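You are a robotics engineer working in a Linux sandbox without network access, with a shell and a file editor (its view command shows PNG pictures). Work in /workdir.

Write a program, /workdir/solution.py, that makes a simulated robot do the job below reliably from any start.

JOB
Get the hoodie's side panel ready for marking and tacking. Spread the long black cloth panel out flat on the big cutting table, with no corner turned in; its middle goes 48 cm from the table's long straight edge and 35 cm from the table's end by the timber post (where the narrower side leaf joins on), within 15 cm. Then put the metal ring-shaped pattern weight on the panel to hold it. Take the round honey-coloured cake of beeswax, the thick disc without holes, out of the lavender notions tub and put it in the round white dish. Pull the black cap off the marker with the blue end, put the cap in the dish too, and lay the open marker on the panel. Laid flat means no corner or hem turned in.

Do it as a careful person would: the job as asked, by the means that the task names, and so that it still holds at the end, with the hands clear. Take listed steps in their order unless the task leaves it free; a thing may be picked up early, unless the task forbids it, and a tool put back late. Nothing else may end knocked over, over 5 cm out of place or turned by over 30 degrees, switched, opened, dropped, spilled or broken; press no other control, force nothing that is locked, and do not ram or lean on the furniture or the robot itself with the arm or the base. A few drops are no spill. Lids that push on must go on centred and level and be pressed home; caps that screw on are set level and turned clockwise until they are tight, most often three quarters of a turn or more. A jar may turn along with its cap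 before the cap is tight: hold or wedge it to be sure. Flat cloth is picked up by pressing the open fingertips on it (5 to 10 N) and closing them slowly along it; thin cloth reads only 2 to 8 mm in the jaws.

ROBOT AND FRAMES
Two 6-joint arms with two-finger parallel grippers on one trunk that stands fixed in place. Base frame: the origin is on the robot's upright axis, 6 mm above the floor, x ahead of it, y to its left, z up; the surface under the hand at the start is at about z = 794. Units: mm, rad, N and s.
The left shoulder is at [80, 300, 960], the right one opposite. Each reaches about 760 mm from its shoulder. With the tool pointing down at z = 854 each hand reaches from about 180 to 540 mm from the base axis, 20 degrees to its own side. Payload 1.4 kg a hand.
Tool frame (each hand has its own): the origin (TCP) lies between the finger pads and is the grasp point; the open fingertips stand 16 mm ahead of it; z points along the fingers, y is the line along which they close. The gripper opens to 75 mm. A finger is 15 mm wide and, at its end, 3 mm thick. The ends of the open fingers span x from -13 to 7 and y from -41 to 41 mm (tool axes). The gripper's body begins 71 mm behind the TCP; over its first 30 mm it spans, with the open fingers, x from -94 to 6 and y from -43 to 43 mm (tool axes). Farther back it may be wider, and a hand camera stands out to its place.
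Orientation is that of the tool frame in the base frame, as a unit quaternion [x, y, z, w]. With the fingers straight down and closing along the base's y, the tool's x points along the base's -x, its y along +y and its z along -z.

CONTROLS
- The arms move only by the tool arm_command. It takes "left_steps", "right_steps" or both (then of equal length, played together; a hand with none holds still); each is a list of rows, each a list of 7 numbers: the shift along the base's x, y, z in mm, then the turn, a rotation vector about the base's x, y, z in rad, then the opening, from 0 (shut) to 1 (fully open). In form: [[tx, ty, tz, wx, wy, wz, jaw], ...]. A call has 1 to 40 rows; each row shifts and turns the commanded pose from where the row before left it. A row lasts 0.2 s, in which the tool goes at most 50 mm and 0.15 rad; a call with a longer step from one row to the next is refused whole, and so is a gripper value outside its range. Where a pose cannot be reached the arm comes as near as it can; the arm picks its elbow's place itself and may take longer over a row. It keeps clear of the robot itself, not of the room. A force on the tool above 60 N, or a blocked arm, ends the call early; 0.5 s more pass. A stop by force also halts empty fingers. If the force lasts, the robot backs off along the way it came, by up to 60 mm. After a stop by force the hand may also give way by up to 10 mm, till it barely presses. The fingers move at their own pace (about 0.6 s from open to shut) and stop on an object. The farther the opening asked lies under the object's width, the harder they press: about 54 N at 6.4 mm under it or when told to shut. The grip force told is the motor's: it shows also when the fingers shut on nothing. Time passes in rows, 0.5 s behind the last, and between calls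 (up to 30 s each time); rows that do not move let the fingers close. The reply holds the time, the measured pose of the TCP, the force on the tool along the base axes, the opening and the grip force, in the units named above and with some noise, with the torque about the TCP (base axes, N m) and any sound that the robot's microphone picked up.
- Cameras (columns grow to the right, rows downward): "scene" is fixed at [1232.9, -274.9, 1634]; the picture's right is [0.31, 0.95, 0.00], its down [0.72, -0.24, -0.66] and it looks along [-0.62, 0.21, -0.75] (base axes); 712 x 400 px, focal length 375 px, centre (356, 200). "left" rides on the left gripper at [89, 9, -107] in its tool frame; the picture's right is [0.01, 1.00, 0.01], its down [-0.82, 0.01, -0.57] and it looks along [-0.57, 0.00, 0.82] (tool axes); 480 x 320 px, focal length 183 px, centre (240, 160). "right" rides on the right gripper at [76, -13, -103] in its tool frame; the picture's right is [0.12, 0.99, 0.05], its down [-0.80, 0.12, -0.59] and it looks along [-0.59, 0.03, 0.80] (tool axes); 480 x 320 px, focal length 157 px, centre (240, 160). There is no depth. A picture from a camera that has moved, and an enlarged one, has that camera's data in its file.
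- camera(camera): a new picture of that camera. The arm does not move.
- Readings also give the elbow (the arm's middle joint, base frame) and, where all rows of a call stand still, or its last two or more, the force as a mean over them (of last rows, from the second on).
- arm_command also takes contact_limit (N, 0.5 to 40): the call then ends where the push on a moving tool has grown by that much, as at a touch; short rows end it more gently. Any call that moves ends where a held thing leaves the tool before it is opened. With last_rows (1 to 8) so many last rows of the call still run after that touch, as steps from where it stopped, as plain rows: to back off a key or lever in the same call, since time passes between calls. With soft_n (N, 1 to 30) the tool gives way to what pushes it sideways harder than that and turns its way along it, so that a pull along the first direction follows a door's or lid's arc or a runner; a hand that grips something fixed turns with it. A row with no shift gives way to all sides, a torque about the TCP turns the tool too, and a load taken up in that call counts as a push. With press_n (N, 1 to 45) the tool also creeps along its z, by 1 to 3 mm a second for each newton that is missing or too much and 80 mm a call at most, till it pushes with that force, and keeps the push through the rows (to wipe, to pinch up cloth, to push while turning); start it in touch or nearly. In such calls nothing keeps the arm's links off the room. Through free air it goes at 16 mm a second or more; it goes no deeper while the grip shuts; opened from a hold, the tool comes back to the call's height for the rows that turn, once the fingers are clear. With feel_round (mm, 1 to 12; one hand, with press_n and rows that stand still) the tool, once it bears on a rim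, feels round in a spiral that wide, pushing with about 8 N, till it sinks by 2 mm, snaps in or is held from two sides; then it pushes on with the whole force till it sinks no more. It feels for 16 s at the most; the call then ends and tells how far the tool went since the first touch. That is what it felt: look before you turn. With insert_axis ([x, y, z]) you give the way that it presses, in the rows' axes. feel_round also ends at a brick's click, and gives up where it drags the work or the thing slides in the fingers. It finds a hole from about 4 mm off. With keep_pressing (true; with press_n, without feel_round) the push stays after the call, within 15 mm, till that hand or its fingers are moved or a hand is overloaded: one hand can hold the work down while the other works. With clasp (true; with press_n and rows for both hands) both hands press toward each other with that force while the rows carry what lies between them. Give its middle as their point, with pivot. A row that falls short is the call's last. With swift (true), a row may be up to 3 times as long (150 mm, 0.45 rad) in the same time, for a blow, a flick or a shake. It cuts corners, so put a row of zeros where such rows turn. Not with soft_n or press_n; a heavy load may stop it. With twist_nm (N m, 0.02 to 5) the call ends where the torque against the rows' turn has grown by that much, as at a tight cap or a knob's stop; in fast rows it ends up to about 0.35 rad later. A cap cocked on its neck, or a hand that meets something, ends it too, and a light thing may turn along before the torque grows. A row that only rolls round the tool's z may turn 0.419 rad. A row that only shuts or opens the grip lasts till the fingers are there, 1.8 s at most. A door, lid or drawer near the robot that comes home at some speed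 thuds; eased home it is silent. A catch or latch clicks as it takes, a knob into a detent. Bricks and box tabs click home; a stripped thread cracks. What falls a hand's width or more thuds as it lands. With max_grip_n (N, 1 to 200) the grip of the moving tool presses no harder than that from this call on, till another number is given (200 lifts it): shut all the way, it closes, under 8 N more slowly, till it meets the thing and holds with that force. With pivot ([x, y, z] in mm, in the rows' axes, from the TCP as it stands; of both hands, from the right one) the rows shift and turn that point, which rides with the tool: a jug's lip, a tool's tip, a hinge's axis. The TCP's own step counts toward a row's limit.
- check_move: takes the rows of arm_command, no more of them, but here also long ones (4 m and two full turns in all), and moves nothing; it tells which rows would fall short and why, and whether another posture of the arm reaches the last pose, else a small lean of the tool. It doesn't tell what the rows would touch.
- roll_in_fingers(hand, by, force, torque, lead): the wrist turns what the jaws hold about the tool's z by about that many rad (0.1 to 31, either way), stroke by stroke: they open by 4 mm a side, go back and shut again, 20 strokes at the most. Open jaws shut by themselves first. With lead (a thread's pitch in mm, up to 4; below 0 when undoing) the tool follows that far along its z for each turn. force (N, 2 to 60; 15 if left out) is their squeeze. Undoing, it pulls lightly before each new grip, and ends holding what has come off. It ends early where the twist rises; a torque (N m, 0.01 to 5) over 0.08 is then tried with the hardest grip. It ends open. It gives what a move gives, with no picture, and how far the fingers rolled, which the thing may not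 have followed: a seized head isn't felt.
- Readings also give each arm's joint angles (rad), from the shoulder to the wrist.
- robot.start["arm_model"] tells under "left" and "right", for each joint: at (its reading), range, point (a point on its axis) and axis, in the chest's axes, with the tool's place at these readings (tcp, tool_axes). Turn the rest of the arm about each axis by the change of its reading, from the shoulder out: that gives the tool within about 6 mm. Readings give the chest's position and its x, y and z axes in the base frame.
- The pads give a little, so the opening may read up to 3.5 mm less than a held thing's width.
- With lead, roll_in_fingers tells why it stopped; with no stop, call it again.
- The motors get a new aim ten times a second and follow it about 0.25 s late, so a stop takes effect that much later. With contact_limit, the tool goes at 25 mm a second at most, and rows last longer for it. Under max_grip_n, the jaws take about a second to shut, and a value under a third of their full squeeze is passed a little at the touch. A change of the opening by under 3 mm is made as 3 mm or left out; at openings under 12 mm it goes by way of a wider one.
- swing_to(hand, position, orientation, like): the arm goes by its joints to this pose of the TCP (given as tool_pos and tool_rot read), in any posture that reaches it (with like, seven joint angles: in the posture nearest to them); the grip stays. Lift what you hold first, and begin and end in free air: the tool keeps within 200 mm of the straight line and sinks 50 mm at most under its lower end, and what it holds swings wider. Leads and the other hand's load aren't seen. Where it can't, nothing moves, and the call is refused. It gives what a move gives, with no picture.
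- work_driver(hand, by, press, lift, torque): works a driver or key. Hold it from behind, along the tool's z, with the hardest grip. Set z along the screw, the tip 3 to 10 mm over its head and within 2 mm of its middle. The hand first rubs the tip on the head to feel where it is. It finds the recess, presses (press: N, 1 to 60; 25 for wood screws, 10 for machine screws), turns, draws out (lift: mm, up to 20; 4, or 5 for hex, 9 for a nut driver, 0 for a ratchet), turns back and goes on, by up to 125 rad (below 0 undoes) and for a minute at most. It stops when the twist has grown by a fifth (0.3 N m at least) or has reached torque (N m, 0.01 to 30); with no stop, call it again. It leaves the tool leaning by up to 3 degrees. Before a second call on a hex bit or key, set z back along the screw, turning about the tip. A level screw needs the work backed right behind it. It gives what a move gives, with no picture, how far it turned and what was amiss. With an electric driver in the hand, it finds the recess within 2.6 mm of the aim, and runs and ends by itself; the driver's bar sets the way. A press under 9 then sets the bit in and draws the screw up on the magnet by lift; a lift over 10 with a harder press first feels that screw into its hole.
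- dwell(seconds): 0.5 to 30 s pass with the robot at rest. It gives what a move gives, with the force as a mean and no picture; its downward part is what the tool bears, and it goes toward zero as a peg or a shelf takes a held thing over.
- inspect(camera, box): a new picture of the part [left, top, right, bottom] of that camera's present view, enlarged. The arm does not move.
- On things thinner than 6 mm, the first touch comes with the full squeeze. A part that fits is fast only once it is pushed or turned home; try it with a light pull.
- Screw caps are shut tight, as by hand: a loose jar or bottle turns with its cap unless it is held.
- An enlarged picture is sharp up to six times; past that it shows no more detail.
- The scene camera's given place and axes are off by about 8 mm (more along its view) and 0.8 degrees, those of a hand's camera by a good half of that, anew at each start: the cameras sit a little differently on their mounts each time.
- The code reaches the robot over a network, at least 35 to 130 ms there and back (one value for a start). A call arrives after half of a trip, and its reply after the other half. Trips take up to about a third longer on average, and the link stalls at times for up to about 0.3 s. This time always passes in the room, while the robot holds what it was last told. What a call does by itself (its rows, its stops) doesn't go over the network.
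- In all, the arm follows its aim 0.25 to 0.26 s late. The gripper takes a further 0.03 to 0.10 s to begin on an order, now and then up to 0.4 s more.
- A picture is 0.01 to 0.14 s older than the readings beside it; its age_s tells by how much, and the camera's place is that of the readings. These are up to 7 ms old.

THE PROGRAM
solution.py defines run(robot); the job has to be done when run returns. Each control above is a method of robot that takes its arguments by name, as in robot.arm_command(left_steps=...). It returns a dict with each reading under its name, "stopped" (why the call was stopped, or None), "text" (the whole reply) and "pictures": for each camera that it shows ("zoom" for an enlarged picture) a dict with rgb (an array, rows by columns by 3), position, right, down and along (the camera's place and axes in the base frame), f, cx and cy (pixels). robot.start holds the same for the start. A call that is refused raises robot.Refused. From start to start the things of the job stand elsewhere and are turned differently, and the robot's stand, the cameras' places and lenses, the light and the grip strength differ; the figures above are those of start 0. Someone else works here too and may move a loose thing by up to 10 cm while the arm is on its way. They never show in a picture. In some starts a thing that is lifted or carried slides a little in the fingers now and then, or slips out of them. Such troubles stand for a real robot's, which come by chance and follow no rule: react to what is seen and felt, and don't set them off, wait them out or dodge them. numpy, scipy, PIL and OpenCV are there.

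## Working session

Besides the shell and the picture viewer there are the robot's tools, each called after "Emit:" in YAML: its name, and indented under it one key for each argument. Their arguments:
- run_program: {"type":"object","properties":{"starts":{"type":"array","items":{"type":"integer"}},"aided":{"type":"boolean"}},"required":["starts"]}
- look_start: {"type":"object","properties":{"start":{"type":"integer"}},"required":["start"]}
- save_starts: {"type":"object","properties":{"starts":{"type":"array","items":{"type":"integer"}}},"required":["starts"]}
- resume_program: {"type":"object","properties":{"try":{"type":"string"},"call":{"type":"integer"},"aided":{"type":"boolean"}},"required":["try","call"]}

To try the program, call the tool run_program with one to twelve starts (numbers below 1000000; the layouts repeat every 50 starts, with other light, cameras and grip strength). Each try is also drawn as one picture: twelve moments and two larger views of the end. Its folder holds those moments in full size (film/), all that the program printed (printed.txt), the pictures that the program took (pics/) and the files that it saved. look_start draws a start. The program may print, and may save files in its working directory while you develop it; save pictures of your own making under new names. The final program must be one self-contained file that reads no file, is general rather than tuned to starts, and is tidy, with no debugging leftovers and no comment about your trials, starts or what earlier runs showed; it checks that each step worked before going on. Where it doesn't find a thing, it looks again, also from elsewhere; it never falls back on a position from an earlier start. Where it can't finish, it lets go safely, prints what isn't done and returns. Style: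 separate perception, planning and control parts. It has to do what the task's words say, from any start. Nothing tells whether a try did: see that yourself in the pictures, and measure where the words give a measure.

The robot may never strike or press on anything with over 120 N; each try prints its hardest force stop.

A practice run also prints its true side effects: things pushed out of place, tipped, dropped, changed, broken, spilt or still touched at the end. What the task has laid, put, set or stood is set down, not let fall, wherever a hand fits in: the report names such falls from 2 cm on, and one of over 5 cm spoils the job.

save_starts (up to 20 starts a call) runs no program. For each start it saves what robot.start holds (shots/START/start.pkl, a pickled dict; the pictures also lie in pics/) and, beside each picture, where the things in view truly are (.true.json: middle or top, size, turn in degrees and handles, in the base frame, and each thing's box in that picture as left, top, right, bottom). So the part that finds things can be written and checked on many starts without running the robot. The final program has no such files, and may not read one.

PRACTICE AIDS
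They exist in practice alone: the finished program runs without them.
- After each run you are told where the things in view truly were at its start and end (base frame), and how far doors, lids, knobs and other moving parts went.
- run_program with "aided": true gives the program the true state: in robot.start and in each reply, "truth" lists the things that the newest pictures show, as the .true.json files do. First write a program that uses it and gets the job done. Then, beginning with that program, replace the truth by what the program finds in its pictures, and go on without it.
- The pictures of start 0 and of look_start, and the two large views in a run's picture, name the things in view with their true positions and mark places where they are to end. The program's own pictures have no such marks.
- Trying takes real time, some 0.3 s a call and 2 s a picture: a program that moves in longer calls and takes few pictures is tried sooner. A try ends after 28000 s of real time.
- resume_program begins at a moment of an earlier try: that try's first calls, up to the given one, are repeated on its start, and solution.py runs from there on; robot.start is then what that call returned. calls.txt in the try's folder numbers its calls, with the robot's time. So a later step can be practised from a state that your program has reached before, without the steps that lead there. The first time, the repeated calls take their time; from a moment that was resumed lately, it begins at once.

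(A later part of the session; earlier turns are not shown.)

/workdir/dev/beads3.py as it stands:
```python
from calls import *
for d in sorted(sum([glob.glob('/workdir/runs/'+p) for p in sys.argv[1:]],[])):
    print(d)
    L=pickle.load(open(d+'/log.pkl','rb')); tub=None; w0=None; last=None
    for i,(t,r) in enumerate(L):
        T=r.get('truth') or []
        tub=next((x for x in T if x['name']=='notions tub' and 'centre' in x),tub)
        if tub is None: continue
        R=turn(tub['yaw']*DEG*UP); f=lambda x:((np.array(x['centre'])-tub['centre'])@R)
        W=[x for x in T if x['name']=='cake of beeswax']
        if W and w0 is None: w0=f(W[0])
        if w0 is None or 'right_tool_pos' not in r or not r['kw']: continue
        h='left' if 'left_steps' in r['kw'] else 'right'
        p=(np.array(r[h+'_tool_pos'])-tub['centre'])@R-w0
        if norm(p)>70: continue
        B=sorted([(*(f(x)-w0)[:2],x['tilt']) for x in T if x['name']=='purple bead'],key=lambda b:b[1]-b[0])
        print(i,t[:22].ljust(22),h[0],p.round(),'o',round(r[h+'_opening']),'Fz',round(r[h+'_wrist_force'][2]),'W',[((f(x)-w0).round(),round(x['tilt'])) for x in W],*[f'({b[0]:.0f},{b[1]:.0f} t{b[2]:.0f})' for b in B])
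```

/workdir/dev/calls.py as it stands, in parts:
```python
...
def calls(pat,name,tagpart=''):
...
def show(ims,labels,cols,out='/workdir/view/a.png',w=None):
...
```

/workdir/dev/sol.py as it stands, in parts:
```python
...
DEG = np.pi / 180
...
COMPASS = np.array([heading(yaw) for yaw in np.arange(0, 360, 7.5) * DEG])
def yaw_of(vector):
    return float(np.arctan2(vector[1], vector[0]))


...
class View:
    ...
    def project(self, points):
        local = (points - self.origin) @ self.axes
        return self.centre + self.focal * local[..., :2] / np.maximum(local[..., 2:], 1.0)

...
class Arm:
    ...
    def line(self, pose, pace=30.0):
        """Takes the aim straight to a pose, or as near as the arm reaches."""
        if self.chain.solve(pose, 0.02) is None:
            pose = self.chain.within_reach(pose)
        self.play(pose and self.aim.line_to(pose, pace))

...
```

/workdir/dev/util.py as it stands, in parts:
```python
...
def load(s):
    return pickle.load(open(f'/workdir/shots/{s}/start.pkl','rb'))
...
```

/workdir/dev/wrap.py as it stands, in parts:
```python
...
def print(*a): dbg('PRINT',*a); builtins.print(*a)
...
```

Emit:
run_program:
  starts: [126,127,128,130,132,133,134,136]
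  aided: true

```text
start 126: the program ran to its end; ended at 500 s after 326 calls; force stops 0; side effects: purple bead tipped; purple bead tipped; picture: runs/026_start126/film.png
truly, at the start (base frame, mm): black side panel middle [539.0, -441.0, 811.0], its own corners [[366.0, -395.0, 811.0], [373.0, -507.0, 811.0], [710.0, -480.0, 811.0], [702.0, -368.0, 811.0]], 100% lying open; left end of the cutting table top [759.0, -176.0, 810.0], turned -84.0 degrees; pattern weight middle [499.0, -305.0, 813.0], turned 90.0 degrees; cake of beeswax middle [478.0, 26.0, 821.0], turned 173.0 degrees; sorting dish top [456.0, -130.0, 816.0], turned -86.0 degrees; fabric marker middle [383.0, -332.0, 817.0], turned -94.0 degrees; spool of thread middle [443.0, 260.0, 838.0], turned -80.0 degrees; spool of thread middle [389.0, 233.0, 838.0], turned -80.0 degrees; marker cap middle [329.0, -327.0, 817.0], turned -94.0 degrees; thread cone middle [443.0, 212.0, 858.0], turned -80.0 degrees; spool of thread middle [383.0, 193.0, 838.0], turned -80.0 degrees; reel of ribbon middle [503.0, 250.0, 820.0], turned -80.0 degrees; spool of thread middle [336.0, 176.0, 838.0], turned -80.0 degrees; thread cone middle [367.0, 128.0, 858.0], turned -80.0 degrees; card of bias binding middle [432.0, 136.0, 819.0], turned -72.0 degrees; card of bias binding middle [518.0, 171.0, 819.0], turned 4.0 degrees
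truly, at the end (base frame, mm): black side panel middle [669.0, -227.0, 811.0], its own corners [[522.0, -327.0, 811.0], [612.0, -394.0, 811.0], [807.0, -123.0, 811.0], [717.0, -57.0, 811.0]], 100% lying open; left end of the cutting table top [759.0, -176.0, 810.0], turned -84.0 degrees; pattern weight middle [674.0, -232.0, 816.0], turned 45.0 degrees; cake of beeswax middle [438.0, 36.0, 821.0], turned -138.0 degrees; sorting dish top [458.0, -125.0, 816.0], turned -86.0 degrees; fabric marker middle [622.0, -309.0, 820.0], turned -3.0 degrees; spool of thread middle [389.0, 233.0, 838.0], turned -80.0 degrees; spool of thread middle [444.0, 260.0, 838.0], turned -80.0 degrees; spool of thread middle [336.0, 176.0, 838.0], turned -80.0 degrees; spool of thread middle [383.0, 193.0, 838.0], turned -80.0 degrees; thread cone middle [444.0, 213.0, 858.0], turned -80.0 degrees; reel of ribbon middle [503.0, 250.0, 820.0], turned -80.0 degrees; thread cone middle [367.0, 128.0, 858.0], turned -80.0 degrees; card of bias binding middle [433.0, 137.0, 819.0], turned -72.0 degrees; reel of ribbon middle [565.0, 226.0, 823.0], turned -80.0 degrees; card of bias binding middle [518.0, 171.0, 819.0], turned 4.0 degrees
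putting the beeswax in the dish: the fingers shut to 0 mm, which is not the beeswax
putting the beeswax in the dish: the fingers shut to 11 mm, which is not the beeswax
putting the beeswax in the dish: the fingers shut to 10 mm, which is not the beeswax
putting the beeswax in the dish: the beeswax is out of the right hand's reach
putting the beeswax in the dish: the beeswax is out of the right hand's reach
Not done: putting the beeswax in the dish

start 127: the program ran to its end; ended at 584 s after 306 calls; force stops 0; side effects: pattern weight lies mostly off the cloth; picture: runs/026_start127/film.png
truly, at the start (base frame, mm): black side panel middle [446.0, -521.0, 794.0], its own corners [[283.0, -446.0, 794.0], [271.0, -557.0, 794.0], [607.0, -589.0, 794.0], [619.0, -478.0, 794.0]], 100% lying open; left end of the cutting table top [708.0, -298.0, 793.0], turned -94.0 degrees; pattern weight middle [314.0, -310.0, 796.0], turned -150.0 degrees; cake of beeswax middle [464.0, -37.0, 804.0], turned -77.0 degrees; sorting dish top [424.0, -197.0, 799.0], turned -112.0 degrees; fabric marker middle [311.0, -381.0, 800.0], turned -96.0 degrees; sorting dish middle [424.0, -197.0, 811.0], turned -112.0 degrees; marker cap middle [257.0, -375.0, 800.0], turned -96.0 degrees; spool of thread middle [375.0, 151.0, 821.0], turned -98.0 degrees; spool of thread middle [444.0, 188.0, 821.0], turned -98.0 degrees; spool of thread middle [425.0, 152.0, 821.0], turned -98.0 degrees; thread cone middle [390.0, 95.0, 841.0], turned -98.0 degrees; thread cone middle [489.0, 152.0, 841.0], turned -98.0 degrees; spool of thread middle [503.0, 197.0, 821.0], turned -98.0 degrees; spare button middle [330.0, 82.0, 798.0], turned -98.0 degrees; chalk pencil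 middle [435.0, -61.0, 802.0], turned 84.0 degrees
truly, at the end (base frame, mm): black side panel middle [644.0, -315.0, 794.0], its own corners [[466.0, -333.0, 794.0], [513.0, -435.0, 794.0], [817.0, -293.0, 794.0], [772.0, -190.0, 794.0]], 100% lying open; left end of the cutting table top [708.0, -298.0, 793.0], turned -94.0 degrees; pattern weight middle [314.0, -310.0, 796.0], turned -150.0 degrees; cake of beeswax middle [432.0, -202.0, 807.0], turned -65.0 degrees; sorting dish top [426.0, -208.0, 799.0], turned -107.0 degrees; fabric marker middle [640.0, -332.0, 803.0], turned -46.0 degrees; spool of thread middle [447.0, 192.0, 821.0], turned -97.0 degrees; spool of thread middle [379.0, 153.0, 821.0], turned -97.0 degrees; spool of thread middle [429.0, 155.0, 821.0], turned -97.0 degrees; spool of thread middle [506.0, 201.0, 821.0], turned -97.0 degrees; thread cone middle [492.0, 155.0, 841.0], turned -97.0 degrees; thread cone middle [394.0, 97.0, 841.0], turned -97.0 degrees
weighting the panel: the ring weight is out of the left hand's reach
weighting the panel: the ring weight was not seen twice in the same place
weighting the panel: the ring weight is out of the left hand's reach
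weighting the panel: the ring weight is out of the left hand's reach
weighting the panel: the ring weight was not seen twice in the same place
Not done: weighting the panel

start 128: the program ran to its end; ended at 301 s after 209 calls; force stops 0; side effects: none; picture: runs/026_start128/film.png
truly, at the start (base frame, mm): black side panel middle [458.0, -471.0, 794.0], its own corners [[293.0, -402.0, 794.0], [285.0, -514.0, 794.0], [622.0, -534.0, 794.0], [630.0, -422.0, 794.0]], 100% lying open; left end of the cutting table top [713.0, -239.0, 793.0], turned -92.0 degrees; pattern weight middle [450.0, -251.0, 797.0], turned 69.0 degrees; cake of beeswax middle [461.0, 26.0, 805.0], turned -152.0 degrees; sorting dish top [426.0, -131.0, 800.0], turned -75.0 degrees; fabric marker middle [305.0, -342.0, 800.0], turned -102.0 degrees; spool of thread middle [397.0, 243.0, 822.0], turned -87.0 degrees; spool of thread middle [337.0, 192.0, 822.0], turned -87.0 degrees; spool of thread middle [386.0, 203.0, 822.0], turned -87.0 degrees; marker cap middle [251.0, -330.0, 800.0], turned -102.0 degrees; thread cone middle [448.0, 216.0, 842.0], turned -87.0 degrees; thread cone middle [362.0, 141.0, 842.0], turned -87.0 degrees; spool of thread middle [454.0, 263.0, 822.0], turned -87.0 degrees; sorting dish middle [426.0, -131.0, 811.0], turned -75.0 degrees; spare button middle [307.0, 116.0, 798.0], turned -87.0 degrees; card of bias binding middle [428.0, 141.0, 802.0], turned -79.0 degrees
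truly, at the end (base frame, mm): black side panel middle [642.0, -296.0, 794.0], its own corners [[464.0, -317.0, 794.0], [512.0, -418.0, 794.0], [815.0, -268.0, 794.0], [766.0, -168.0, 794.0]], 100% lying open; left end of the cutting table top [713.0, -239.0, 793.0], turned -92.0 degrees; pattern weight middle [662.0, -282.0, 799.0], turned -9.0 degrees; cake of beeswax middle [440.0, -139.0, 808.0], turned -154.0 degrees; sorting dish top [433.0, -128.0, 800.0], turned -76.0 degrees; fabric marker middle [569.0, -328.0, 803.0], turned -33.0 degrees; spool of thread middle [455.0, 264.0, 822.0], turned -86.0 degrees; spool of thread middle [340.0, 192.0, 822.0], turned -86.0 degrees; spool of thread middle [388.0, 203.0, 822.0], turned -86.0 degrees; thread cone middle [450.0, 216.0, 842.0], turned -86.0 degrees; thread cone middle [365.0, 141.0, 842.0], turned -86.0 degrees; reel of ribbon middle [514.0, 248.0, 804.0], turned -86.0 degrees; spare button middle [310.0, 115.0, 798.0], turned -86.0 degrees; card of bias binding middle [431.0, 142.0, 802.0], turned -78.0 degrees; thimble middle [346.0, 91.0, 807.0], turned -86.0 degrees; notions tub middle [471.0, 136.0, 819.0], turned -86.0 degrees

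start 130: the program ran to its end; ended at 301 s after 211 calls; force stops 0; side effects: none; picture: runs/026_start130/film.png
truly, at the start (base frame, mm): black side panel middle [507.0, -452.0, 797.0], its own corners [[341.0, -385.0, 797.0], [335.0, -497.0, 797.0], [672.0, -512.0, 797.0], [678.0, -401.0, 797.0]], 100% lying open; left end of the cutting table top [759.0, -217.0, 795.0], turned -91.0 degrees; pattern weight middle [321.0, -233.0, 799.0], turned -63.0 degrees; cake of beeswax middle [495.0, 20.0, 807.0], turned 101.0 degrees; sorting dish top [483.0, -125.0, 802.0], turned -98.0 degrees; fabric marker middle [348.0, -325.0, 803.0], turned -93.0 degrees; spool of thread middle [398.0, 203.0, 824.0], turned -95.0 degrees; marker cap middle [293.0, -321.0, 803.0], turned -93.0 degrees; thread cone middle [415.0, 148.0, 844.0], turned -95.0 degrees; spool of thread middle [465.0, 244.0, 824.0], turned -95.0 degrees; spool of thread middle [448.0, 207.0, 824.0], turned -95.0 degrees; spare button middle [356.0, 132.0, 801.0], turned -95.0 degrees; thread cone middle [512.0, 210.0, 844.0], turned -95.0 degrees; spool of thread middle [524.0, 256.0, 824.0], turned -95.0 degrees; thimble middle [389.0, 103.0, 810.0], turned -95.0 degrees; spare button middle [358.0, 99.0, 800.0], turned -65.0 degrees
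truly, at the end (base frame, mm): black side panel middle [664.0, -258.0, 797.0], its own corners [[487.0, -286.0, 797.0], [540.0, -385.0, 797.0], [836.0, -223.0, 797.0], [782.0, -125.0, 797.0]], 100% lying open; left end of the cutting table top [759.0, -217.0, 795.0], turned -91.0 degrees; pattern weight middle [680.0, -250.0, 802.0], turned -60.0 degrees; cake of beeswax middle [492.0, -131.0, 810.0], turned 100.0 degrees; sorting dish top [488.0, -128.0, 802.0], turned -97.0 degrees; fabric marker middle [587.0, -301.0, 806.0], turned -31.0 degrees; spool of thread middle [400.0, 205.0, 824.0], turned -95.0 degrees; spool of thread middle [466.0, 246.0, 824.0], turned -95.0 degrees; spool of thread middle [450.0, 208.0, 824.0], turned -95.0 degrees; spool of thread middle [525.0, 258.0, 824.0], turned -95.0 degrees; thread cone middle [418.0, 150.0, 844.0], turned -95.0 degrees; thread cone middle [513.0, 212.0, 844.0], turned -95.0 degrees
truly, parts that move: top left chest drawer slides from 0 (shut) to 323 (open) mm: 0 at the start, 0 to 0 on the way, 0 at the end

start 132: the program ran to its end; ended at 284 s after 208 calls; force stops 0; side effects: none; picture: runs/026_start132/film.png
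truly, at the start (base frame, mm): black side panel middle [483.0, -392.0, 809.0], its own corners [[313.0, -335.0, 809.0], [313.0, -447.0, 809.0], [650.0, -443.0, 809.0], [650.0, -331.0, 809.0]], 100% lying open; left end of the cutting table top [720.0, -143.0, 807.0], turned -88.0 degrees; pattern weight middle [359.0, -193.0, 811.0], turned -172.0 degrees; cake of beeswax middle [425.0, 106.0, 819.0], turned 132.0 degrees; sorting dish top [434.0, -63.0, 814.0], turned -68.0 degrees; fabric marker middle [328.0, -268.0, 815.0], turned -88.0 degrees; spool of thread middle [380.0, 293.0, 836.0], turned -96.0 degrees; thread cone middle [443.0, 296.0, 856.0], turned -96.0 degrees; spool of thread middle [397.0, 331.0, 836.0], turned -96.0 degrees; spool of thread middle [330.0, 290.0, 836.0], turned -96.0 degrees; thread cone middle [346.0, 235.0, 856.0], turned -96.0 degrees; spool of thread middle [456.0, 341.0, 836.0], turned -96.0 degrees; card of bias binding middle [412.0, 225.0, 816.0], turned -88.0 degrees; notions tub middle [450.0, 212.0, 833.0], turned -96.0 degrees; reel of ribbon middle [511.0, 316.0, 818.0], turned -96.0 degrees; card of bias binding middle [503.0, 235.0, 816.0], turned -12.0 degrees
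truly, at the end (base frame, mm): black side panel middle [629.0, -193.0, 809.0], its own corners [[454.0, -228.0, 809.0], [510.0, -325.0, 809.0], [800.0, -153.0, 809.0], [743.0, -56.0, 809.0]], 100% lying open; left end of the cutting table top [720.0, -143.0, 807.0], turned -88.0 degrees; pattern weight middle [654.0, -180.0, 814.0], turned 168.0 degrees; cake of beeswax middle [440.0, -64.0, 822.0], turned 175.0 degrees; sorting dish top [436.0, -73.0, 814.0], turned -68.0 degrees; fabric marker middle [573.0, -226.0, 817.0], turned -30.0 degrees; spool of thread middle [330.0, 290.0, 836.0], turned -96.0 degrees; spool of thread middle [397.0, 330.0, 836.0], turned -96.0 degrees; spool of thread middle [380.0, 293.0, 836.0], turned -96.0 degrees; spool of thread middle [456.0, 341.0, 836.0], turned -96.0 degrees; thread cone middle [347.0, 235.0, 856.0], turned -96.0 degrees; thread cone middle [444.0, 295.0, 856.0], turned -96.0 degrees; spare button middle [288.0, 219.0, 813.0], turned -96.0 degrees; card of bias binding middle [412.0, 225.0, 816.0], turned -88.0 degrees; reel of ribbon middle [511.0, 316.0, 818.0], turned -96.0 degrees; notions tub middle [450.0, 212.0, 833.0], turned -96.0 degrees
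truly, parts that move: top left chest drawer slides from 0 (shut) to 323 (open) mm: 0 at the start, 0 to 0 on the way, 0 at the end

start 133: the program ran to its end; ended at 305 s after 217 calls; force stops 0; side effects: none; picture: runs/026_start133/film.png
truly, at the start (base frame, mm): black side panel middle [484.0, -440.0, 796.0], its own corners [[317.0, -374.0, 796.0], [312.0, -486.0, 796.0], [648.0, -498.0, 796.0], [654.0, -387.0, 796.0]], 100% lying open; left end of the cutting table top [732.0, -202.0, 795.0], turned -91.0 degrees; pattern weight middle [327.0, -147.0, 799.0], turned -121.0 degrees; cake of beeswax middle [484.0, 52.0, 807.0], turned 26.0 degrees; sorting dish top [435.0, -106.0, 802.0], turned -76.0 degrees; fabric marker middle [332.0, -305.0, 802.0], turned -99.0 degrees; spool of thread middle [345.0, 206.0, 824.0], turned -82.0 degrees; spool of thread middle [400.0, 262.0, 824.0], turned -82.0 degrees; spool of thread middle [393.0, 221.0, 824.0], turned -82.0 degrees; thread cone middle [375.0, 157.0, 844.0], turned -82.0 degrees; thread cone middle [454.0, 239.0, 844.0], turned -82.0 degrees; spool of thread middle [455.0, 287.0, 824.0], turned -82.0 degrees; marker cap middle [278.0, -295.0, 802.0], turned -99.0 degrees; sorting dish middle [435.0, -106.0, 813.0], turned -76.0 degrees; spare button middle [322.0, 127.0, 800.0], turned -82.0 degrees; card of bias binding middle [441.0, 164.0, 804.0], turned -74.0 degrees
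truly, at the end (base frame, mm): black side panel middle [645.0, -254.0, 796.0], its own corners [[468.0, -276.0, 796.0], [516.0, -377.0, 796.0], [818.0, -226.0, 796.0], [768.0, -126.0, 796.0]], 100% lying open; left end of the cutting table top [732.0, -202.0, 795.0], turned -91.0 degrees; pattern weight middle [672.0, -231.0, 801.0], turned -147.0 degrees; cake of beeswax middle [445.0, -114.0, 810.0], turned 14.0 degrees; sorting dish top [437.0, -106.0, 802.0], turned -76.0 degrees; fabric marker middle [580.0, -276.0, 805.0], turned -37.0 degrees; spool of thread middle [402.0, 262.0, 824.0], turned -81.0 degrees; spool of thread middle [456.0, 288.0, 824.0], turned -81.0 degrees; spool of thread middle [348.0, 207.0, 824.0], turned -81.0 degrees; spool of thread middle [395.0, 222.0, 824.0], turned -81.0 degrees; thread cone middle [456.0, 241.0, 844.0], turned -81.0 degrees; thread cone middle [378.0, 158.0, 844.0], turned -81.0 degrees; reel of ribbon middle [516.0, 278.0, 806.0], turned -81.0 degrees; card of bias binding middle [444.0, 165.0, 804.0], turned -73.0 degrees; thimble middle [364.0, 106.0, 809.0], turned -81.0 degrees; notions tub middle [484.0, 162.0, 821.0], turned -81.0 degrees
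truly, parts that move: top left chest drawer slides from 0 (shut) to 323 (open) mm: 0 at the start, 0 to 0 on the way, 0 at the end

start 134: the program ran to its end; ended at 310 s after 223 calls; force stops 0; side effects: purple bead tipped; picture: runs/026_start134/film.png
truly, at the start (base frame, mm): black side panel middle [407.0, -544.0, 797.0], its own corners [[247.0, -464.0, 796.0], [231.0, -575.0, 796.0], [566.0, -618.0, 796.0], [581.0, -507.0, 796.0]], 100% lying open; left end of the cutting table top [677.0, -330.0, 795.0], turned -96.0 degrees; pattern weight middle [420.0, -349.0, 799.0], turned -113.0 degrees; cake of beeswax middle [458.0, -43.0, 807.0], turned 22.0 degrees; sorting dish top [407.0, -202.0, 802.0], turned -98.0 degrees; fabric marker middle [273.0, -397.0, 803.0], turned -110.0 degrees; marker cap middle [222.0, -377.0, 803.0], turned -110.0 degrees; spool of thread middle [407.0, 177.0, 824.0], turned -90.0 degrees; spool of thread middle [345.0, 130.0, 824.0], turned -90.0 degrees; spool of thread middle [394.0, 138.0, 824.0], turned -90.0 degrees; sorting dish middle [407.0, -202.0, 813.0], turned -98.0 degrees; spool of thread middle [465.0, 194.0, 824.0], turned -90.0 degrees; thread cone middle [457.0, 147.0, 844.0], turned -90.0 degrees; thread cone middle [367.0, 77.0, 844.0], turned -90.0 degrees; spare button middle [310.0, 55.0, 801.0], turned -90.0 degrees; reel of ribbon middle [522.0, 173.0, 806.0], turned -90.0 degrees
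truly, at the end (base frame, mm): black side panel middle [636.0, -390.0, 797.0], its own corners [[458.0, -403.0, 796.0], [503.0, -506.0, 796.0], [808.0, -374.0, 796.0], [767.0, -270.0, 796.0]], 100% lying open; left end of the cutting table top [677.0, -330.0, 795.0], turned -96.0 degrees; pattern weight middle [657.0, -379.0, 802.0], turned -112.0 degrees; cake of beeswax middle [408.0, -214.0, 813.0], turned -3.0 degrees; sorting dish top [416.0, -197.0, 802.0], turned -97.0 degrees; fabric marker middle [552.0, -422.0, 805.0], turned -46.0 degrees; spool of thread middle [407.0, 177.0, 824.0], turned -90.0 degrees; spool of thread middle [465.0, 194.0, 824.0], turned -90.0 degrees; spool of thread middle [345.0, 130.0, 824.0], turned -90.0 degrees; spool of thread middle [394.0, 138.0, 824.0], turned -90.0 degrees; thread cone middle [457.0, 147.0, 844.0], turned -90.0 degrees; thread cone middle [367.0, 77.0, 844.0], turned -90.0 degrees; reel of ribbon middle [522.0, 174.0, 806.0], turned -90.0 degrees
weighting the panel: an arm fell short of its aim

start 136: the program ran to its end; ended at 347 s after 244 calls; force stops 0; side effects: none; picture: runs/026_start136/film.png
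truly, at the start (base frame, mm): black side panel middle [522.0, -501.0, 808.0], its own corners [[355.0, -436.0, 808.0], [350.0, -548.0, 808.0], [687.0, -559.0, 808.0], [692.0, -447.0, 808.0]], 100% lying open; left end of the cutting table top [770.0, -262.0, 806.0], turned -90.0 degrees; pattern weight middle [356.0, -203.0, 810.0], turned 107.0 degrees; cake of beeswax middle [481.0, 1.0, 818.0], turned -83.0 degrees; sorting dish top [476.0, -157.0, 813.0], turned -101.0 degrees; fabric marker middle [360.0, -367.0, 814.0], turned -81.0 degrees; spare button middle [363.0, 107.0, 811.0], turned -78.0 degrees; thimble middle [394.0, 104.0, 821.0], turned -108.0 degrees; spare button middle [369.0, 140.0, 812.0], turned -108.0 degrees; thread cone middle [430.0, 143.0, 855.0], turned -108.0 degrees; marker cap middle [305.0, -374.0, 814.0], turned -81.0 degrees; ribbed plastic tag middle [417.0, 55.0, 812.0], turned -133.0 degrees; big purple bead middle [436.0, 5.0, 819.0], turned -108.0 degrees; sorting dish middle [476.0, -157.0, 824.0], turned -101.0 degrees; spool of thread middle [425.0, 200.0, 835.0], turned -108.0 degrees; chalk pencil middle [448.0, -18.0, 816.0], turned 75.0 degrees
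truly, at the end (base frame, mm): black side panel middle [672.0, -289.0, 808.0], its own corners [[496.0, -319.0, 808.0], [550.0, -417.0, 808.0], [842.0, -254.0, 808.0], [788.0, -156.0, 808.0]], 100% lying open; left end of the cutting table top [770.0, -262.0, 806.0], turned -90.0 degrees; pattern weight middle [685.0, -271.0, 813.0], turned 91.0 degrees; cake of beeswax middle [481.0, -172.0, 825.0], turned -96.0 degrees; sorting dish top [473.0, -153.0, 813.0], turned -115.0 degrees; fabric marker middle [596.0, -334.0, 817.0], turned -30.0 degrees; spool of thread middle [425.0, 200.0, 835.0], turned -108.0 degrees; spool of thread middle [498.0, 226.0, 835.0], turned -108.0 degrees; spool of thread middle [474.0, 193.0, 835.0], turned -108.0 degrees; thread cone middle [430.0, 143.0, 855.0], turned -108.0 degrees; spool of thread middle [559.0, 225.0, 835.0], turned -108.0 degrees; spare button middle [364.0, 106.0, 811.0], turned -78.0 degrees; thread cone middle [537.0, 182.0, 855.0], turned -108.0 degrees; thimble middle [395.0, 104.0, 821.0], turned -108.0 degrees
truly, parts that move: top left chest drawer slides from 0 (shut) to 323 (open) mm: 0 at the start, 0 to 0 on the way, 0 at the end
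```

```bash
cd /workdir/dev && python3 sum.py 26 | cut -c1-230; python3 beads2.py '026*'; cat > t_see.py <<'E'
"""t_see.py finder truthname pattern [tag] : overlay of finder results"""
from calls import *
ims=[];ls=[]; fn,name=sys.argv[1:3]
for lab,v,a,T,(tag,r) in calls(sys.argv[3],fn,(sys.argv[4:] or [''])[0]):
    s=getattr(sol,fn)(v,*a); t=np.array(T[name]['centre']); im=v.rgb.copy()
    print(lab,tag[:28],s and (s.pos-t).round(),s and s.axis is not None and round(yaw_of(s.axis)/DEG))
    if s: cv2.polylines(im,[v.project(s.pos+25*COMPASS).round().astype(np.int32)],True,(0,255,0),1)
    if s and s.axis is not None: cv2.line(im,*v.project(np.array([s.pos,s.pos+40*s.axis])).round().astype(int),(0,255,0),1)
    ims.append(im); ls.append(lab)
    if len(ims)>=8: break
show(ims,ls,4,w=360)
E
python3 t_see.py find_wax 'cake of beeswax' 026_start126
```

```text
126 miss 103/ 129 129 96 95 | calNone 0 | rim .39 .43 .42 .47 .45 .45 .48 .46 .46 .49 .47 .48 .48 .44 .47 .45 .41 .47 .47 .43 .47 .47 .43 .44 | held .9 | pull 24 | dish [166, 166, 171, 171, 4, 4] | None table_end wax | heard pop |
127 miss 66/ 68 68 68 65 | calNone 0 | rim .27 .26 .26 .27 .47 .45 .42 .44 .32 .30 | held .81 | pull 14 | dish [11, 24, 8, 23] | None ring ring ring ring ring ring ring ring ring ring ring ring ring ring ring ring ring ring ring r
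128 miss 91/ 88 88 88 87 | calNone 0 | rim .46 .46 .41 .45 .44 .47 .47 .31 .39 | held .94 | pull 14 | dish [7, 19, 13, 19] | None  | heard pop | 
130 miss 103/ 102 102 102 99 | calNone 0 | rim .45 .43 .44 .46 .47 .48 .48 .32 .45 | held .99 | pull 28 | dish [4, 28, 4, 28] | None  | heard pop | 122:beeswax22@line/touch_down
132 miss 104/ 105 105 105 100 | calNone 0 | rim .47 .41 .42 .41 .41 .44 .45 .45 .46 .32 .32 | held .86 | pull 14 | dish [10, 27, 8, 27] | None  | heard pop | 44:weight63@line/travel 180:dish8@open_to/put_in_dish
133 miss 101/ 101 101 101 101 | calNone 0 | rim .43 .45 .46 .48 .47 .48 .49 .30 .33 | held  | pull 28 | dish [8, 21, 10, 21] | None wax | heard pop | 
134 miss 73/ 73 73 73 74 | calNone 0 | rim .40 .43 .44 .43 .43 .45 .41 .28 .35 | held .85 | pull 24 | dish [6, 14, 24, 14] | None  | heard pop | 135:dish6@line/touch_down 140:dish5@lift_off/put_in_dish 192:dish10@open_to/put_in_di
136 miss 102/ 114 114 95 100 | calNone 0 | rim .40 .41 .38 .41 .45 .45 .45 .33 .43 | held  | pull 14 | dish [8, 15, 22, 15] | None tub tub tub tub | heard pop | 216:dish11@open_to/put_in_dish
026_start126 psi 112 tub 1 A(6,-27 t0 y-1) B(-34,-12 t180 y-168) C(-5,4 t0 y-11) D(-25,3 t180 y-178) cone(-5,15 t1 y-23)
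026_start127 psi 116 tub 6 B(-2,-7 t0 y4) C(-11,-10 t0 y3) D(-16,-5 t0 y-3) cone(0,2 t0 y-1)
026_start128 psi 115 tub 3 B(-5,-9 t0 y4) C(-13,-8 t0 y1) D(-16,-5 t0 y-9)
026_start130 psi 119 tub 4 A(1,2 t0 y0) B(-1,-1 t0 y3) C(-10,-5 t0 y-1) D(-17,-2 t0 y-8)
026_start132 psi 114 tub 0 B(-2,-5 t0 y3) C(-13,-7 t0 y-2) D(-18,-5 t0 y-5)
026_start133 psi 119 tub 3 A(-2,-1 t0 y1) B(-5,-10 t0 y5) C(-14,-11 t0 y1) D(-17,-6 t0 y-5)
026_start134 psi 115 tub 0 A(1,-12 t0 y-5) B(-6,-11 t0 y4) C(-14,-7 t0 y4) D(-17,-1 t70 y4)
026_start136 psi 115 tub 1 B(-6,-7 t0 y16) C(-11,-7 t0 y5) D(-14,-3 t0 y-18)
026/126:125 scene_view<glance<locate<fet None None
026/126:127 hand_view<lookouts<search<lo [  5. -10.  15.] 39
026/126:130 hand_view<close_in<take<fetc [ 9. 31. 20.] 20
026/126:132 hand_view<close_in<take<fetc [10. 29. 13.] 35
026/126:134 hand_view<close_in<take<fetc [-2. 19. 22.] 34
026/126:155 hand_view<close_in<take<fetc [ 8. 32. 17.] 28
026/126:157 hand_view<close_in<take<fetc [10. 31. 13.] 33
026/126:178 scene_view<glance<locate<is_ [ 4.  4. 15.] 33
```

View /workdir/view/a.png

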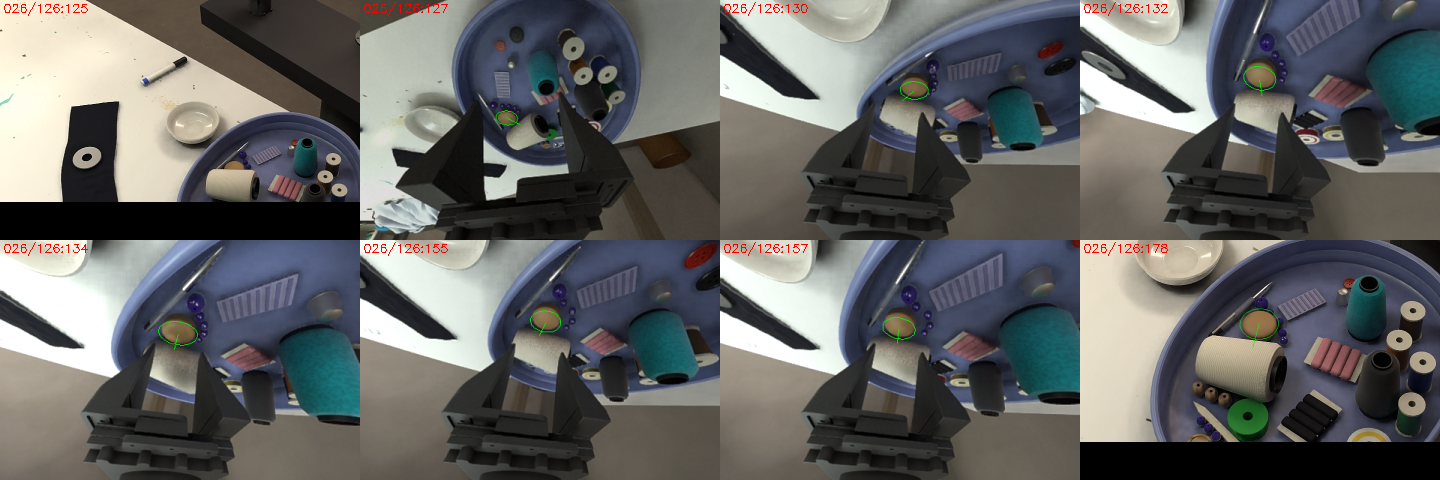

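```bash
cd /workdir/dev && sed -i 's/norm(p)>70/norm(p)>90/' beads3.py; f(){ python3 beads3.py $1 | sed 's/array//g; s/[][(),]/ /g; s/\. / /g; s/ t0 /;/g; s/  */ /g' | awk -v a=$2 -v b=$3 '$1>=a && $1<=b'; }; f 026_start126 133 175; grep -n "camera_shift\|find_wax\|rim" ../runs/026_start126/trace.txt | sed -n '1,2p;6,18p' | cut -c1-110; f 026_start134 95 130 | tail -22
```

```text
133 line<move<travel<close r -17 -8 63 o 54 Fz 0 W 0 0 0 0 -6 -32; -19 -27; -28 -17; -31 -4;
135 open_to<make_room<take r -17 -9 62 o 13 Fz 0 W 0 0 0 0 -6 -32; -19 -27; -28 -17; -31 -4;
136 line<move<touch_down<m r -19 -2 72 o 13 Fz -1 W 0 0 0 0 -6 -32; -19 -27; -28 -17; -31 -4;
137 line<move<touch_down<m r -18 -4 48 o 13 Fz -1 W 0 0 0 0 -6 -32; -19 -27; -28 -17; -31 -4;
138 line<sink<touch_down<m r -19 -3 44 o 13 Fz 1 W 0 0 0 0 -6 -32; -19 -27; -28 -17; -31 -4;
139 line<sink<touch_down<m r -18 -3 41 o 13 Fz 2 W 0 0 0 0 -6 -32; -19 -27; -28 -17; -31 -4;
140 line<sink<touch_down<m r -18 -2 40 o 13 Fz 5 W 0 0 0 0 -6 -32; -19 -27; -28 -17; -31 -4;
141 line<sink<touch_down<m r -18 -2 39 o 13 Fz 7 W 0 0 0 0 -6 -32; -19 -27; -28 -17; -31 -4;
142 push<make_room<take<fe r -19 -4 39 o 13 Fz 3 W 0 0 0 0 -6 -32; -19 -27; -28 -17; -31 -4;
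143 line<shove<make_room<t r -30 -10 39 o 13 Fz 4 W -5 -4 1 0 -6 -32; -19 -27; -29 -17; -32 -4;
144 line<shove<make_room<t r -40 -16 39 o 13 Fz 4 W -14 -9 1 0 -6 -34; -24 -33; -37 -22; -41 -6;
145 line<shove<make_room<t r -35 -12 39 o 13 Fz 7 W -14 -9 0 0 -6 -34; -24 -34; -38 -22; -42 -6;
146 line<shove<make_room<t r -32 -11 39 o 13 Fz 7 W -14 -8 0 0 -6 -34; -24 -34; -38 -22; -42 -6;
147 line<shove<make_room<t r -30 -10 39 o 13 Fz 6 W -13 -8 0 0 -6 -34; -24 -34; -38 -22; -42 -6;
148 line<shove<make_room<t r -25 -8 39 o 13 Fz 6 W -8 -5 0 0 -6 -34; -24 -34; -38 -22; -42 -6;
149 line<shove<make_room<t r -20 -5 39 o 13 Fz 5 W -3 -2 0 0 -6 -34; -24 -34; -38 -22; -42 -6;
150 line<shove<make_room<t r -19 -4 39 o 13 Fz 6 W -2 -2 0 0 -6 -34; -24 -34; -38 -22; -42 -6;
151 lift_off<make_room<tak r -22 -5 48 o 13 Fz -2 W -2 -2 0 0 -6 -34; -24 -34; -38 -22; -42 -6;
152 line<move<lift_off<mak r -19 -6 56 o 13 Fz -2 W -2 -2 0 0 -6 -34; -24 -34; -38 -22; -42 -6;
153 open_to<make_room<take r -19 -5 59 o 54 Fz -2 W -2 -2 0 0 -6 -34; -24 -34; -38 -22; -42 -6;
156 line<move<travel<close r -23 -15 77 o 54 Fz 0 W -2 -2 0 0 -6 -34; -24 -34; -38 -22; -42 -6;
158 line<move<touch_down<t r -31 7 51 o 54 Fz 0 W -2 -2 0 0 -6 -34; -24 -34; -38 -22; -42 -6;
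159 line<move<touch_down<t r -31 9 43 o 54 Fz 3 W -2 -2 0 0 -6 -34; -24 -34; -38 -22; -42 -6;
160 line<sink<touch_down<t r -29 9 38 o 54 Fz 3 W -2 -2 0 0 -6 -34; -24 -34; -38 -22; -42 -6;
161 line<sink<touch_down<t r -28 7 30 o 54 Fz 2 W -2 -2 0 0 -6 -34; -24 -34; -38 -22; -43 -9;
162 line<sink<touch_down<t r -28 8 29 o 54 Fz 2 W -2 -2 0 0 -6 -34; -24 -33; -38 -22; -43 -9;
163 line<sink<touch_down<t r -29 10 26 o 54 Fz 3 W -2 -2 0 0 -6 -34; -24 -33; -38 -22; -46 -13 t53 
164 line<sink<touch_down<t r -29 10 26 o 54 Fz 6 W -2 -2 0 0 -6 -34; -24 -33; -38 -22; -46 -13 t52 
165 line<sink<touch_down<t r -30 10 25 o 53 Fz 8 W -2 -2 0 0 -6 -34; -24 -33; -38 -22; -46 -13 t52 
166 open_to<take<fetch<mov r -31 9 25 o 46 Fz 7 W -5 -4 0 0 -6 -34; -24 -33; -38 -22; -46 -13 t52 
167 line<sink<take<fetch r -31 9 24 o 46 Fz 7 W -5 -4 0 0 -6 -34; -24 -33; -38 -22; -46 -13 t52 
168 line<sink<take<fetch r -31 9 24 o 46 Fz 8 W -5 -4 0 0 -6 -34; -24 -33; -38 -22; -46 -13 t52 
169 line<ease<take<fetch r -31 10 24 o 46 Fz 6 W -5 -4 0 0 -6 -34; -24 -33; -38 -22; -46 -13 t52 
170 grip<take<fetch<move_w r -36 11 24 o 0 Fz 6 W -9 -14 0 0 -5 -41; -24 -35; -39 -23; -46 -14 t52 
171 open_to<grip<take<fetc r -31 13 24 o 12 Fz 6 W -9 -14 0 0 -6 -41; -24 -35; -39 -23; -46 -14 t52 
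172 rest<get_clear<attempt r -31 13 24 o 12 Fz 7 W -9 -14 0 0 -6 -41; -24 -35; -39 -23; -46 -14 t52 
173 lift_off<get_clear<att r -33 12 26 o 12 Fz -1 W -9 -14 0 0 -6 -41; -24 -35; -39 -23; -46 -14 t52 
174 line<move<lift_off<get r -31 13 72 o 12 Fz -2 W -9 -14 0 0 -5 -41; -25 -36; -39 -23; -46 -14 t52 
11:[12] find_camera_shift [1.9 3.8 4.7]
14:[15] find_camera_shift [1.  4.1 3.5]
99:[96] rim 0.47000931424692444 [ 5.5 -3.9 -7.5] [4.5 1.6]
102:[98] rim 0.4510046461497696 [ 3.  -3.9 -3.1] [4.  5.2]
105:[100] rim 0.45082564955132653 [ 6.8 -6.6 -4.6] [3.9 4.9]
132:[125] find_wax None
134:[127] find_wax Sighting(pos=array([482.9,  16.1, 836.2]), axis=array([0.8, 0.6, 0. ]), up=None)
137:[130] rim 0.4877703950350237 [ 16.4  20.  -13.1] [-4. -4.]
138:[130] find_wax Sighting(pos=array([486.7,  57. , 840.5]), axis=array([0.9, 0.3, 0. ]), up=array([0.1, 0.1,
140:[132] rim 0.4686712370801859 [ 18.2   6.8 -12.7] [-4.   1.1]
141:[132] find_wax Sighting(pos=array([487.6,  55.4, 834.2]), axis=array([0.8, 0.6, 0. ]), up=array([ 0.1, -0.
143:[134] rim 0.46616331201969835 [ 8.1  6.2 -4.4] [0.8 2.5]
144:[134] find_wax Sighting(pos=array([476. ,  45.5, 843.5]), axis=array([0.8, 0.6, 0. ]), up=array([-0., -0.,
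165:[155] rim 0.49386935874172594 [ 16.8  13.8 -12.9] [-4.  -2.3]
166:[155] find_wax Sighting(pos=array([483.8,  60.1, 838.3]), axis=array([0.9, 0.5, 0. ]), up=array([0.1, 0. ,
103 lift_off<make_room<tak r -18 -10 32 o 12 Fz 0 W -15 -4 0 0 -6 -33; -25 -35; -43 -24; -48 -8;
104 line<move<lift_off<mak r -8 -20 42 o 12 Fz -2 W -14 -6 0 0 -6 -33; -25 -35; -43 -24; -48 -8;
105 open_to<make_room<take r -8 -20 43 o 54 Fz -2 W -14 -6 0 0 -6 -33; -25 -35; -43 -24; -48 -8;
108 line<move<travel<close r -21 -13 62 o 54 Fz 1 W -14 -6 0 0 -6 -33; -25 -35; -43 -24; -48 -8;
110 line<move<touch_down<t r -23 -7 52 o 54 Fz 2 W -14 -6 0 0 -6 -33; -25 -35; -43 -24; -48 -8;
111 line<move<touch_down<t r -22 -5 41 o 54 Fz 3 W -14 -6 0 0 -6 -33; -25 -35; -43 -24; -48 -8;
112 line<sink<touch_down<t r -20 -8 34 o 54 Fz 2 W -14 -6 0 0 -6 -33; -25 -35; -43 -24; -48 -8;
113 line<sink<touch_down<t r -20 -9 30 o 54 Fz 1 W -14 -6 0 0 -6 -33; -25 -35; -43 -24; -48 -8;
114 line<sink<touch_down<t r -20 -9 24 o 54 Fz 2 W -14 -6 0 0 -6 -33; -25 -35; -43 -24; -48 -8;
115 line<sink<touch_down<t r -20 -8 21 o 54 Fz 2 W -14 -6 0 0 -6 -33; -25 -35; -43 -24; -48 -8;
116 line<sink<touch_down<t r -21 -9 20 o 54 Fz 6 W -14 -6 0 0 -6 -33; -25 -35; -43 -24; -48 -8;
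117 line<sink<touch_down<t r -21 -8 19 o 54 Fz 8 W -14 -6 0 0 -6 -33; -25 -35; -43 -24; -48 -8;
118 line<sink<touch_down<t r -21 -8 19 o 54 Fz 10 W -14 -6 0 0 -6 -33; -25 -35; -43 -24; -48 -8;
119 line<sink<touch_down<t r -21 -8 18 o 54 Fz 10 W -14 -6 0 0 -6 -33; -25 -35; -43 -24; -48 -8;
120 open_to<take<fetch<mov r -23 -7 18 o 46 Fz 8 W -15 -6 0 0 -6 -33; -25 -35; -43 -24; -48 -7 t16 
121 line<sink<take<fetch r -22 -5 14 o 46 Fz 10 W -14 -6 0 0 -6 -33; -25 -35; -43 -24; -49 -5 t69 
122 line<ease<take<fetch r -22 -5 14 o 46 Fz 6 W -14 -6 0 0 -6 -33; -25 -35; -43 -24; -49 -5 t71 
123 grip<take<fetch<move_w r -21 -5 14 o 43 Fz 5 W -13 -5 0 0 -6 -33; -25 -35; -43 -24; -49 -5 t70 
124 lift_off<take<fetch<mo r -23 -6 17 o 43 Fz 0 W -13 -5 0 2 -6 -33; -25 -35; -43 -24; -49 -5 t70 
125 line<move<lift_off<tak r -17 -16 17 o 43 Fz -4 W -7 -17 1 2 -5 -44; -25 -38; -43 -24; -49 -5 t71 
126 line<move<take<fetch r -15 -20 45 o 43 Fz -2 W -6 -22 29 2 -5 -45; -25 -38; -43 -24; -49 -5 t70 
127 line<move<take<fetch r -12 -26 80 o 43 Fz -1 W -3 -27 64 1 -5 -45; -25 -38; -43 -24; -49 -5 t70 
```

```bash
cd /workdir/dev && f(){ python3 beads3.py $1 | sed 's/array//g; s/[][(),]/ /g; s/\. / /g; s/ t0 /;/g; s/  */ /g' | awk -v a=$2 -v b=$3 '$1>=a && $1<=b'; }; f 026_start134 88 103 | cut -c1-70;  awk '{n=substr($1,2)+0; if((n>=93&&n<=104)) print}' ../runs/026_start134/trace.txt | sed 's/  */ /g' | cut -c1-125; python3 - <<'E'
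from calls import *
for d in sorted(glob.glob('../runs/026*')):
    L=pickle.load(open(d+'/log.pkl','rb')); print(d[-3:],[next(x['size'] for t,r in L for x in r.get('truth') or [] if x['name']==n and 'centre' in x) for n in('cake of beeswax','pattern weight')])
E
python3 t_see.py find_ring 'pattern weight' 026_start127 weight_panel
```

```text
88 line<sink<touch_down<m r -2 -3 31 o 12 Fz 2 W 0 0 0 0 -6 -33; -19 -
89 line<sink<touch_down<m r -2 -2 30 o 12 Fz 3 W 0 1 0 0 -6 -33; -19 -
90 line<sink<touch_down<m r -2 -2 30 o 12 Fz 6 W 0 2 0 0 -6 -33; -19 -
91 line<sink<touch_down<m r -3 -2 30 o 12 Fz 8 W 0 2 0 0 -6 -33; -19 -
92 line<sink<touch_down<m r -3 -2 29 o 12 Fz 11 W 0 2 0 0 -6 -33; -19 
93 push<make_room<take<fe r -5 -4 29 o 12 Fz 9 W -1 2 0 0 -6 -33; -19 
94 line<shove<make_room<t r -13 -9 30 o 12 Fz 7 W -6 -1 0 0 -6 -33; -1
95 line<shove<make_room<t r -24 -15 30 o 12 Fz 7 W -16 -6 0 0 -6 -33; 
96 line<shove<make_room<t r -27 -17 30 o 12 Fz 7 W -20 -8 0 0 -6 -33; 
97 line<shove<make_room<t r -23 -14 30 o 12 Fz 8 W -21 -8 0 0 -6 -33; 
98 line<shove<make_room<t r -21 -12 30 o 12 Fz 7 W -20 -8 0 0 -6 -33; 
99 line<shove<make_room<t r -20 -12 30 o 12 Fz 8 W -20 -8 0 0 -6 -33; 
100 line<shove<make_room<t r -18 -11 30 o 12 Fz 8 W -20 -8 0 0 -6 -33;
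101 line<shove<make_room<t r -16 -10 30 o 12 Fz 8 W -18 -6 0 0 -6 -33;
102 line<shove<make_room<t r -14 -8 30 o 12 Fz 8 W -16 -5 0 0 -6 -33; 
103 lift_off<make_room<tak r -18 -10 32 o 12 Fz 0 W -15 -4 0 0 -6 -33;
[93] t=136 r n=3 [453.7 -38.2 836.3] lag [14.8 13. 21.7] [ 3.1 -5.9 0.2] F [3.5 0.8 9.3] T [-0.3 1. 1. ] o 12.0 push<make_roo
[94] t=139 r n=13 [449. -29.7 836.7] lag [21.7 -0.6 22.1] [ 1.3 -7.4 -1.7] F [-1.9 -5.3 7. ] T [-0.2 0. 0.4] o 11.7 line<shov
[95] t=141 r n=7 [443.3 -19.3 836.9] lag [21.6 -0.8 22.3] [ 1.3 -7.4 -1.7] F [-1.6 -5.4 7.2] T [-0.4 -0.4 0.6] o 11.7 line<sh
[96] t=142 r n=2 [441.4 -15.7 837. ] lag [21.3 -0.3 22.4] [ 1.4 -7.3 -1.7] F [-1.8 -5.4 7.4] T [-0.7 0. 0.3] o 11.7 line<shov
[97] t=145 r n=12 [444.1 -19.7 836.6] lag [12.8 17. 22. ] [ 3.6 -6.1 -0.9] F [1.4 1.9 7.7] T [-1. 0.5 -1.3] o 11.7 line<shove
[98] t=147 r n=7 [445.8 -22. 836.7] lag [ 9. 25.3 22.1] [ 5.1 -5.4 0.4] F [0.4 2.4 7.3] T [-1. 1.2 -0.6] o 11.7 line<shove<ma
[99] t=149 r n=5 [446.4 -23.4 836.7] lag [ 5.8 31. 22.1] [ 6.1 -4.9 1.1] F [0.7 3.5 8.1] T [-1. 1.3 -0.4] o 11.7 line<shove<m
[100] t=150 r n=3 [447. -24.6 836.7] lag [ 3.6 35.1 22.1] [ 6.9 -4.7 1.6] F [0.1 4.6 7.9] T [-0.5 1.2 -0.3] o 11.7 line<shove
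[101] t=151 r n=3 [448.4 -27. 836.5] lag [ 3.2 36.2 21.9] [ 7. -4.5 1.8] F [0. 5.2 7.8] T [ 0.3 0.6 -0.8] o 11.7 line<shove<m
[102] t=152 r n=2 [450.3 -29. 836.6] lag [ 3.7 36.9 22. ] [ 7.2 -4.6 1.8] F [-0.3 5.3 8. ] T [-0.1 1.1 -0.8] o 11.7 line<shov
[103] t=154 r n=7 [448. -25. 838.9] lag [-2.3 4. -5.7] [ 1.3 -1.8 0.2] F [-0.1 -1.1 -0.4] T [ 0. -0.2 1. ] o 12.0 lift_off<ma
[104] t=155 r n=2 [437.8 -35.3 849.2] lag [-14.8 -2.3 -18.1] [-0.6 0.9 0.1] F [-1.1 0.5 -1.7] T [ 0.3 -0.5 0. ] o 12.0 line<m
126 [[44.0, 44.0, 16.0], [62.0, 62.0, 8.0]]
127 [[44.0, 44.0, 16.0], [62.0, 62.0, 8.0]]
128 [[44.0, 44.0, 16.0], [62.0, 62.0, 8.0]]
130 [[44.0, 44.0, 16.0], [62.0, 62.0, 8.0]]
132 [[44.0, 44.0, 16.0], [62.0, 62.0, 8.0]]
133 [[44.0, 44.0, 16.0], [62.0, 62.0, 8.0]]
134 [[44.0, 44.0, 16.0], [62.0, 62.0, 8.0]]
136 [[44.0, 44.0, 16.0], [62.0, 62.0, 8.0]]
026/127:43 scene_view<glance<locate<fet None None
026/127:44 scene_view<glance<locate<fet [293. 432.  14.] False
026/127:46 hand_view<close_in<take<fetc [266. 287. -15.] False
026/127:48 hand_view<close_in<take<fetc None None
026/127:51 hand_view<lookouts<search<cl None None
026/127:51 hand_view<lookouts<search<cl [164. 273.  15.] False
026/127:54 hand_view<close_in<take<fetc None None
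026/127:57 hand_view<lookouts<search<cl None None
```

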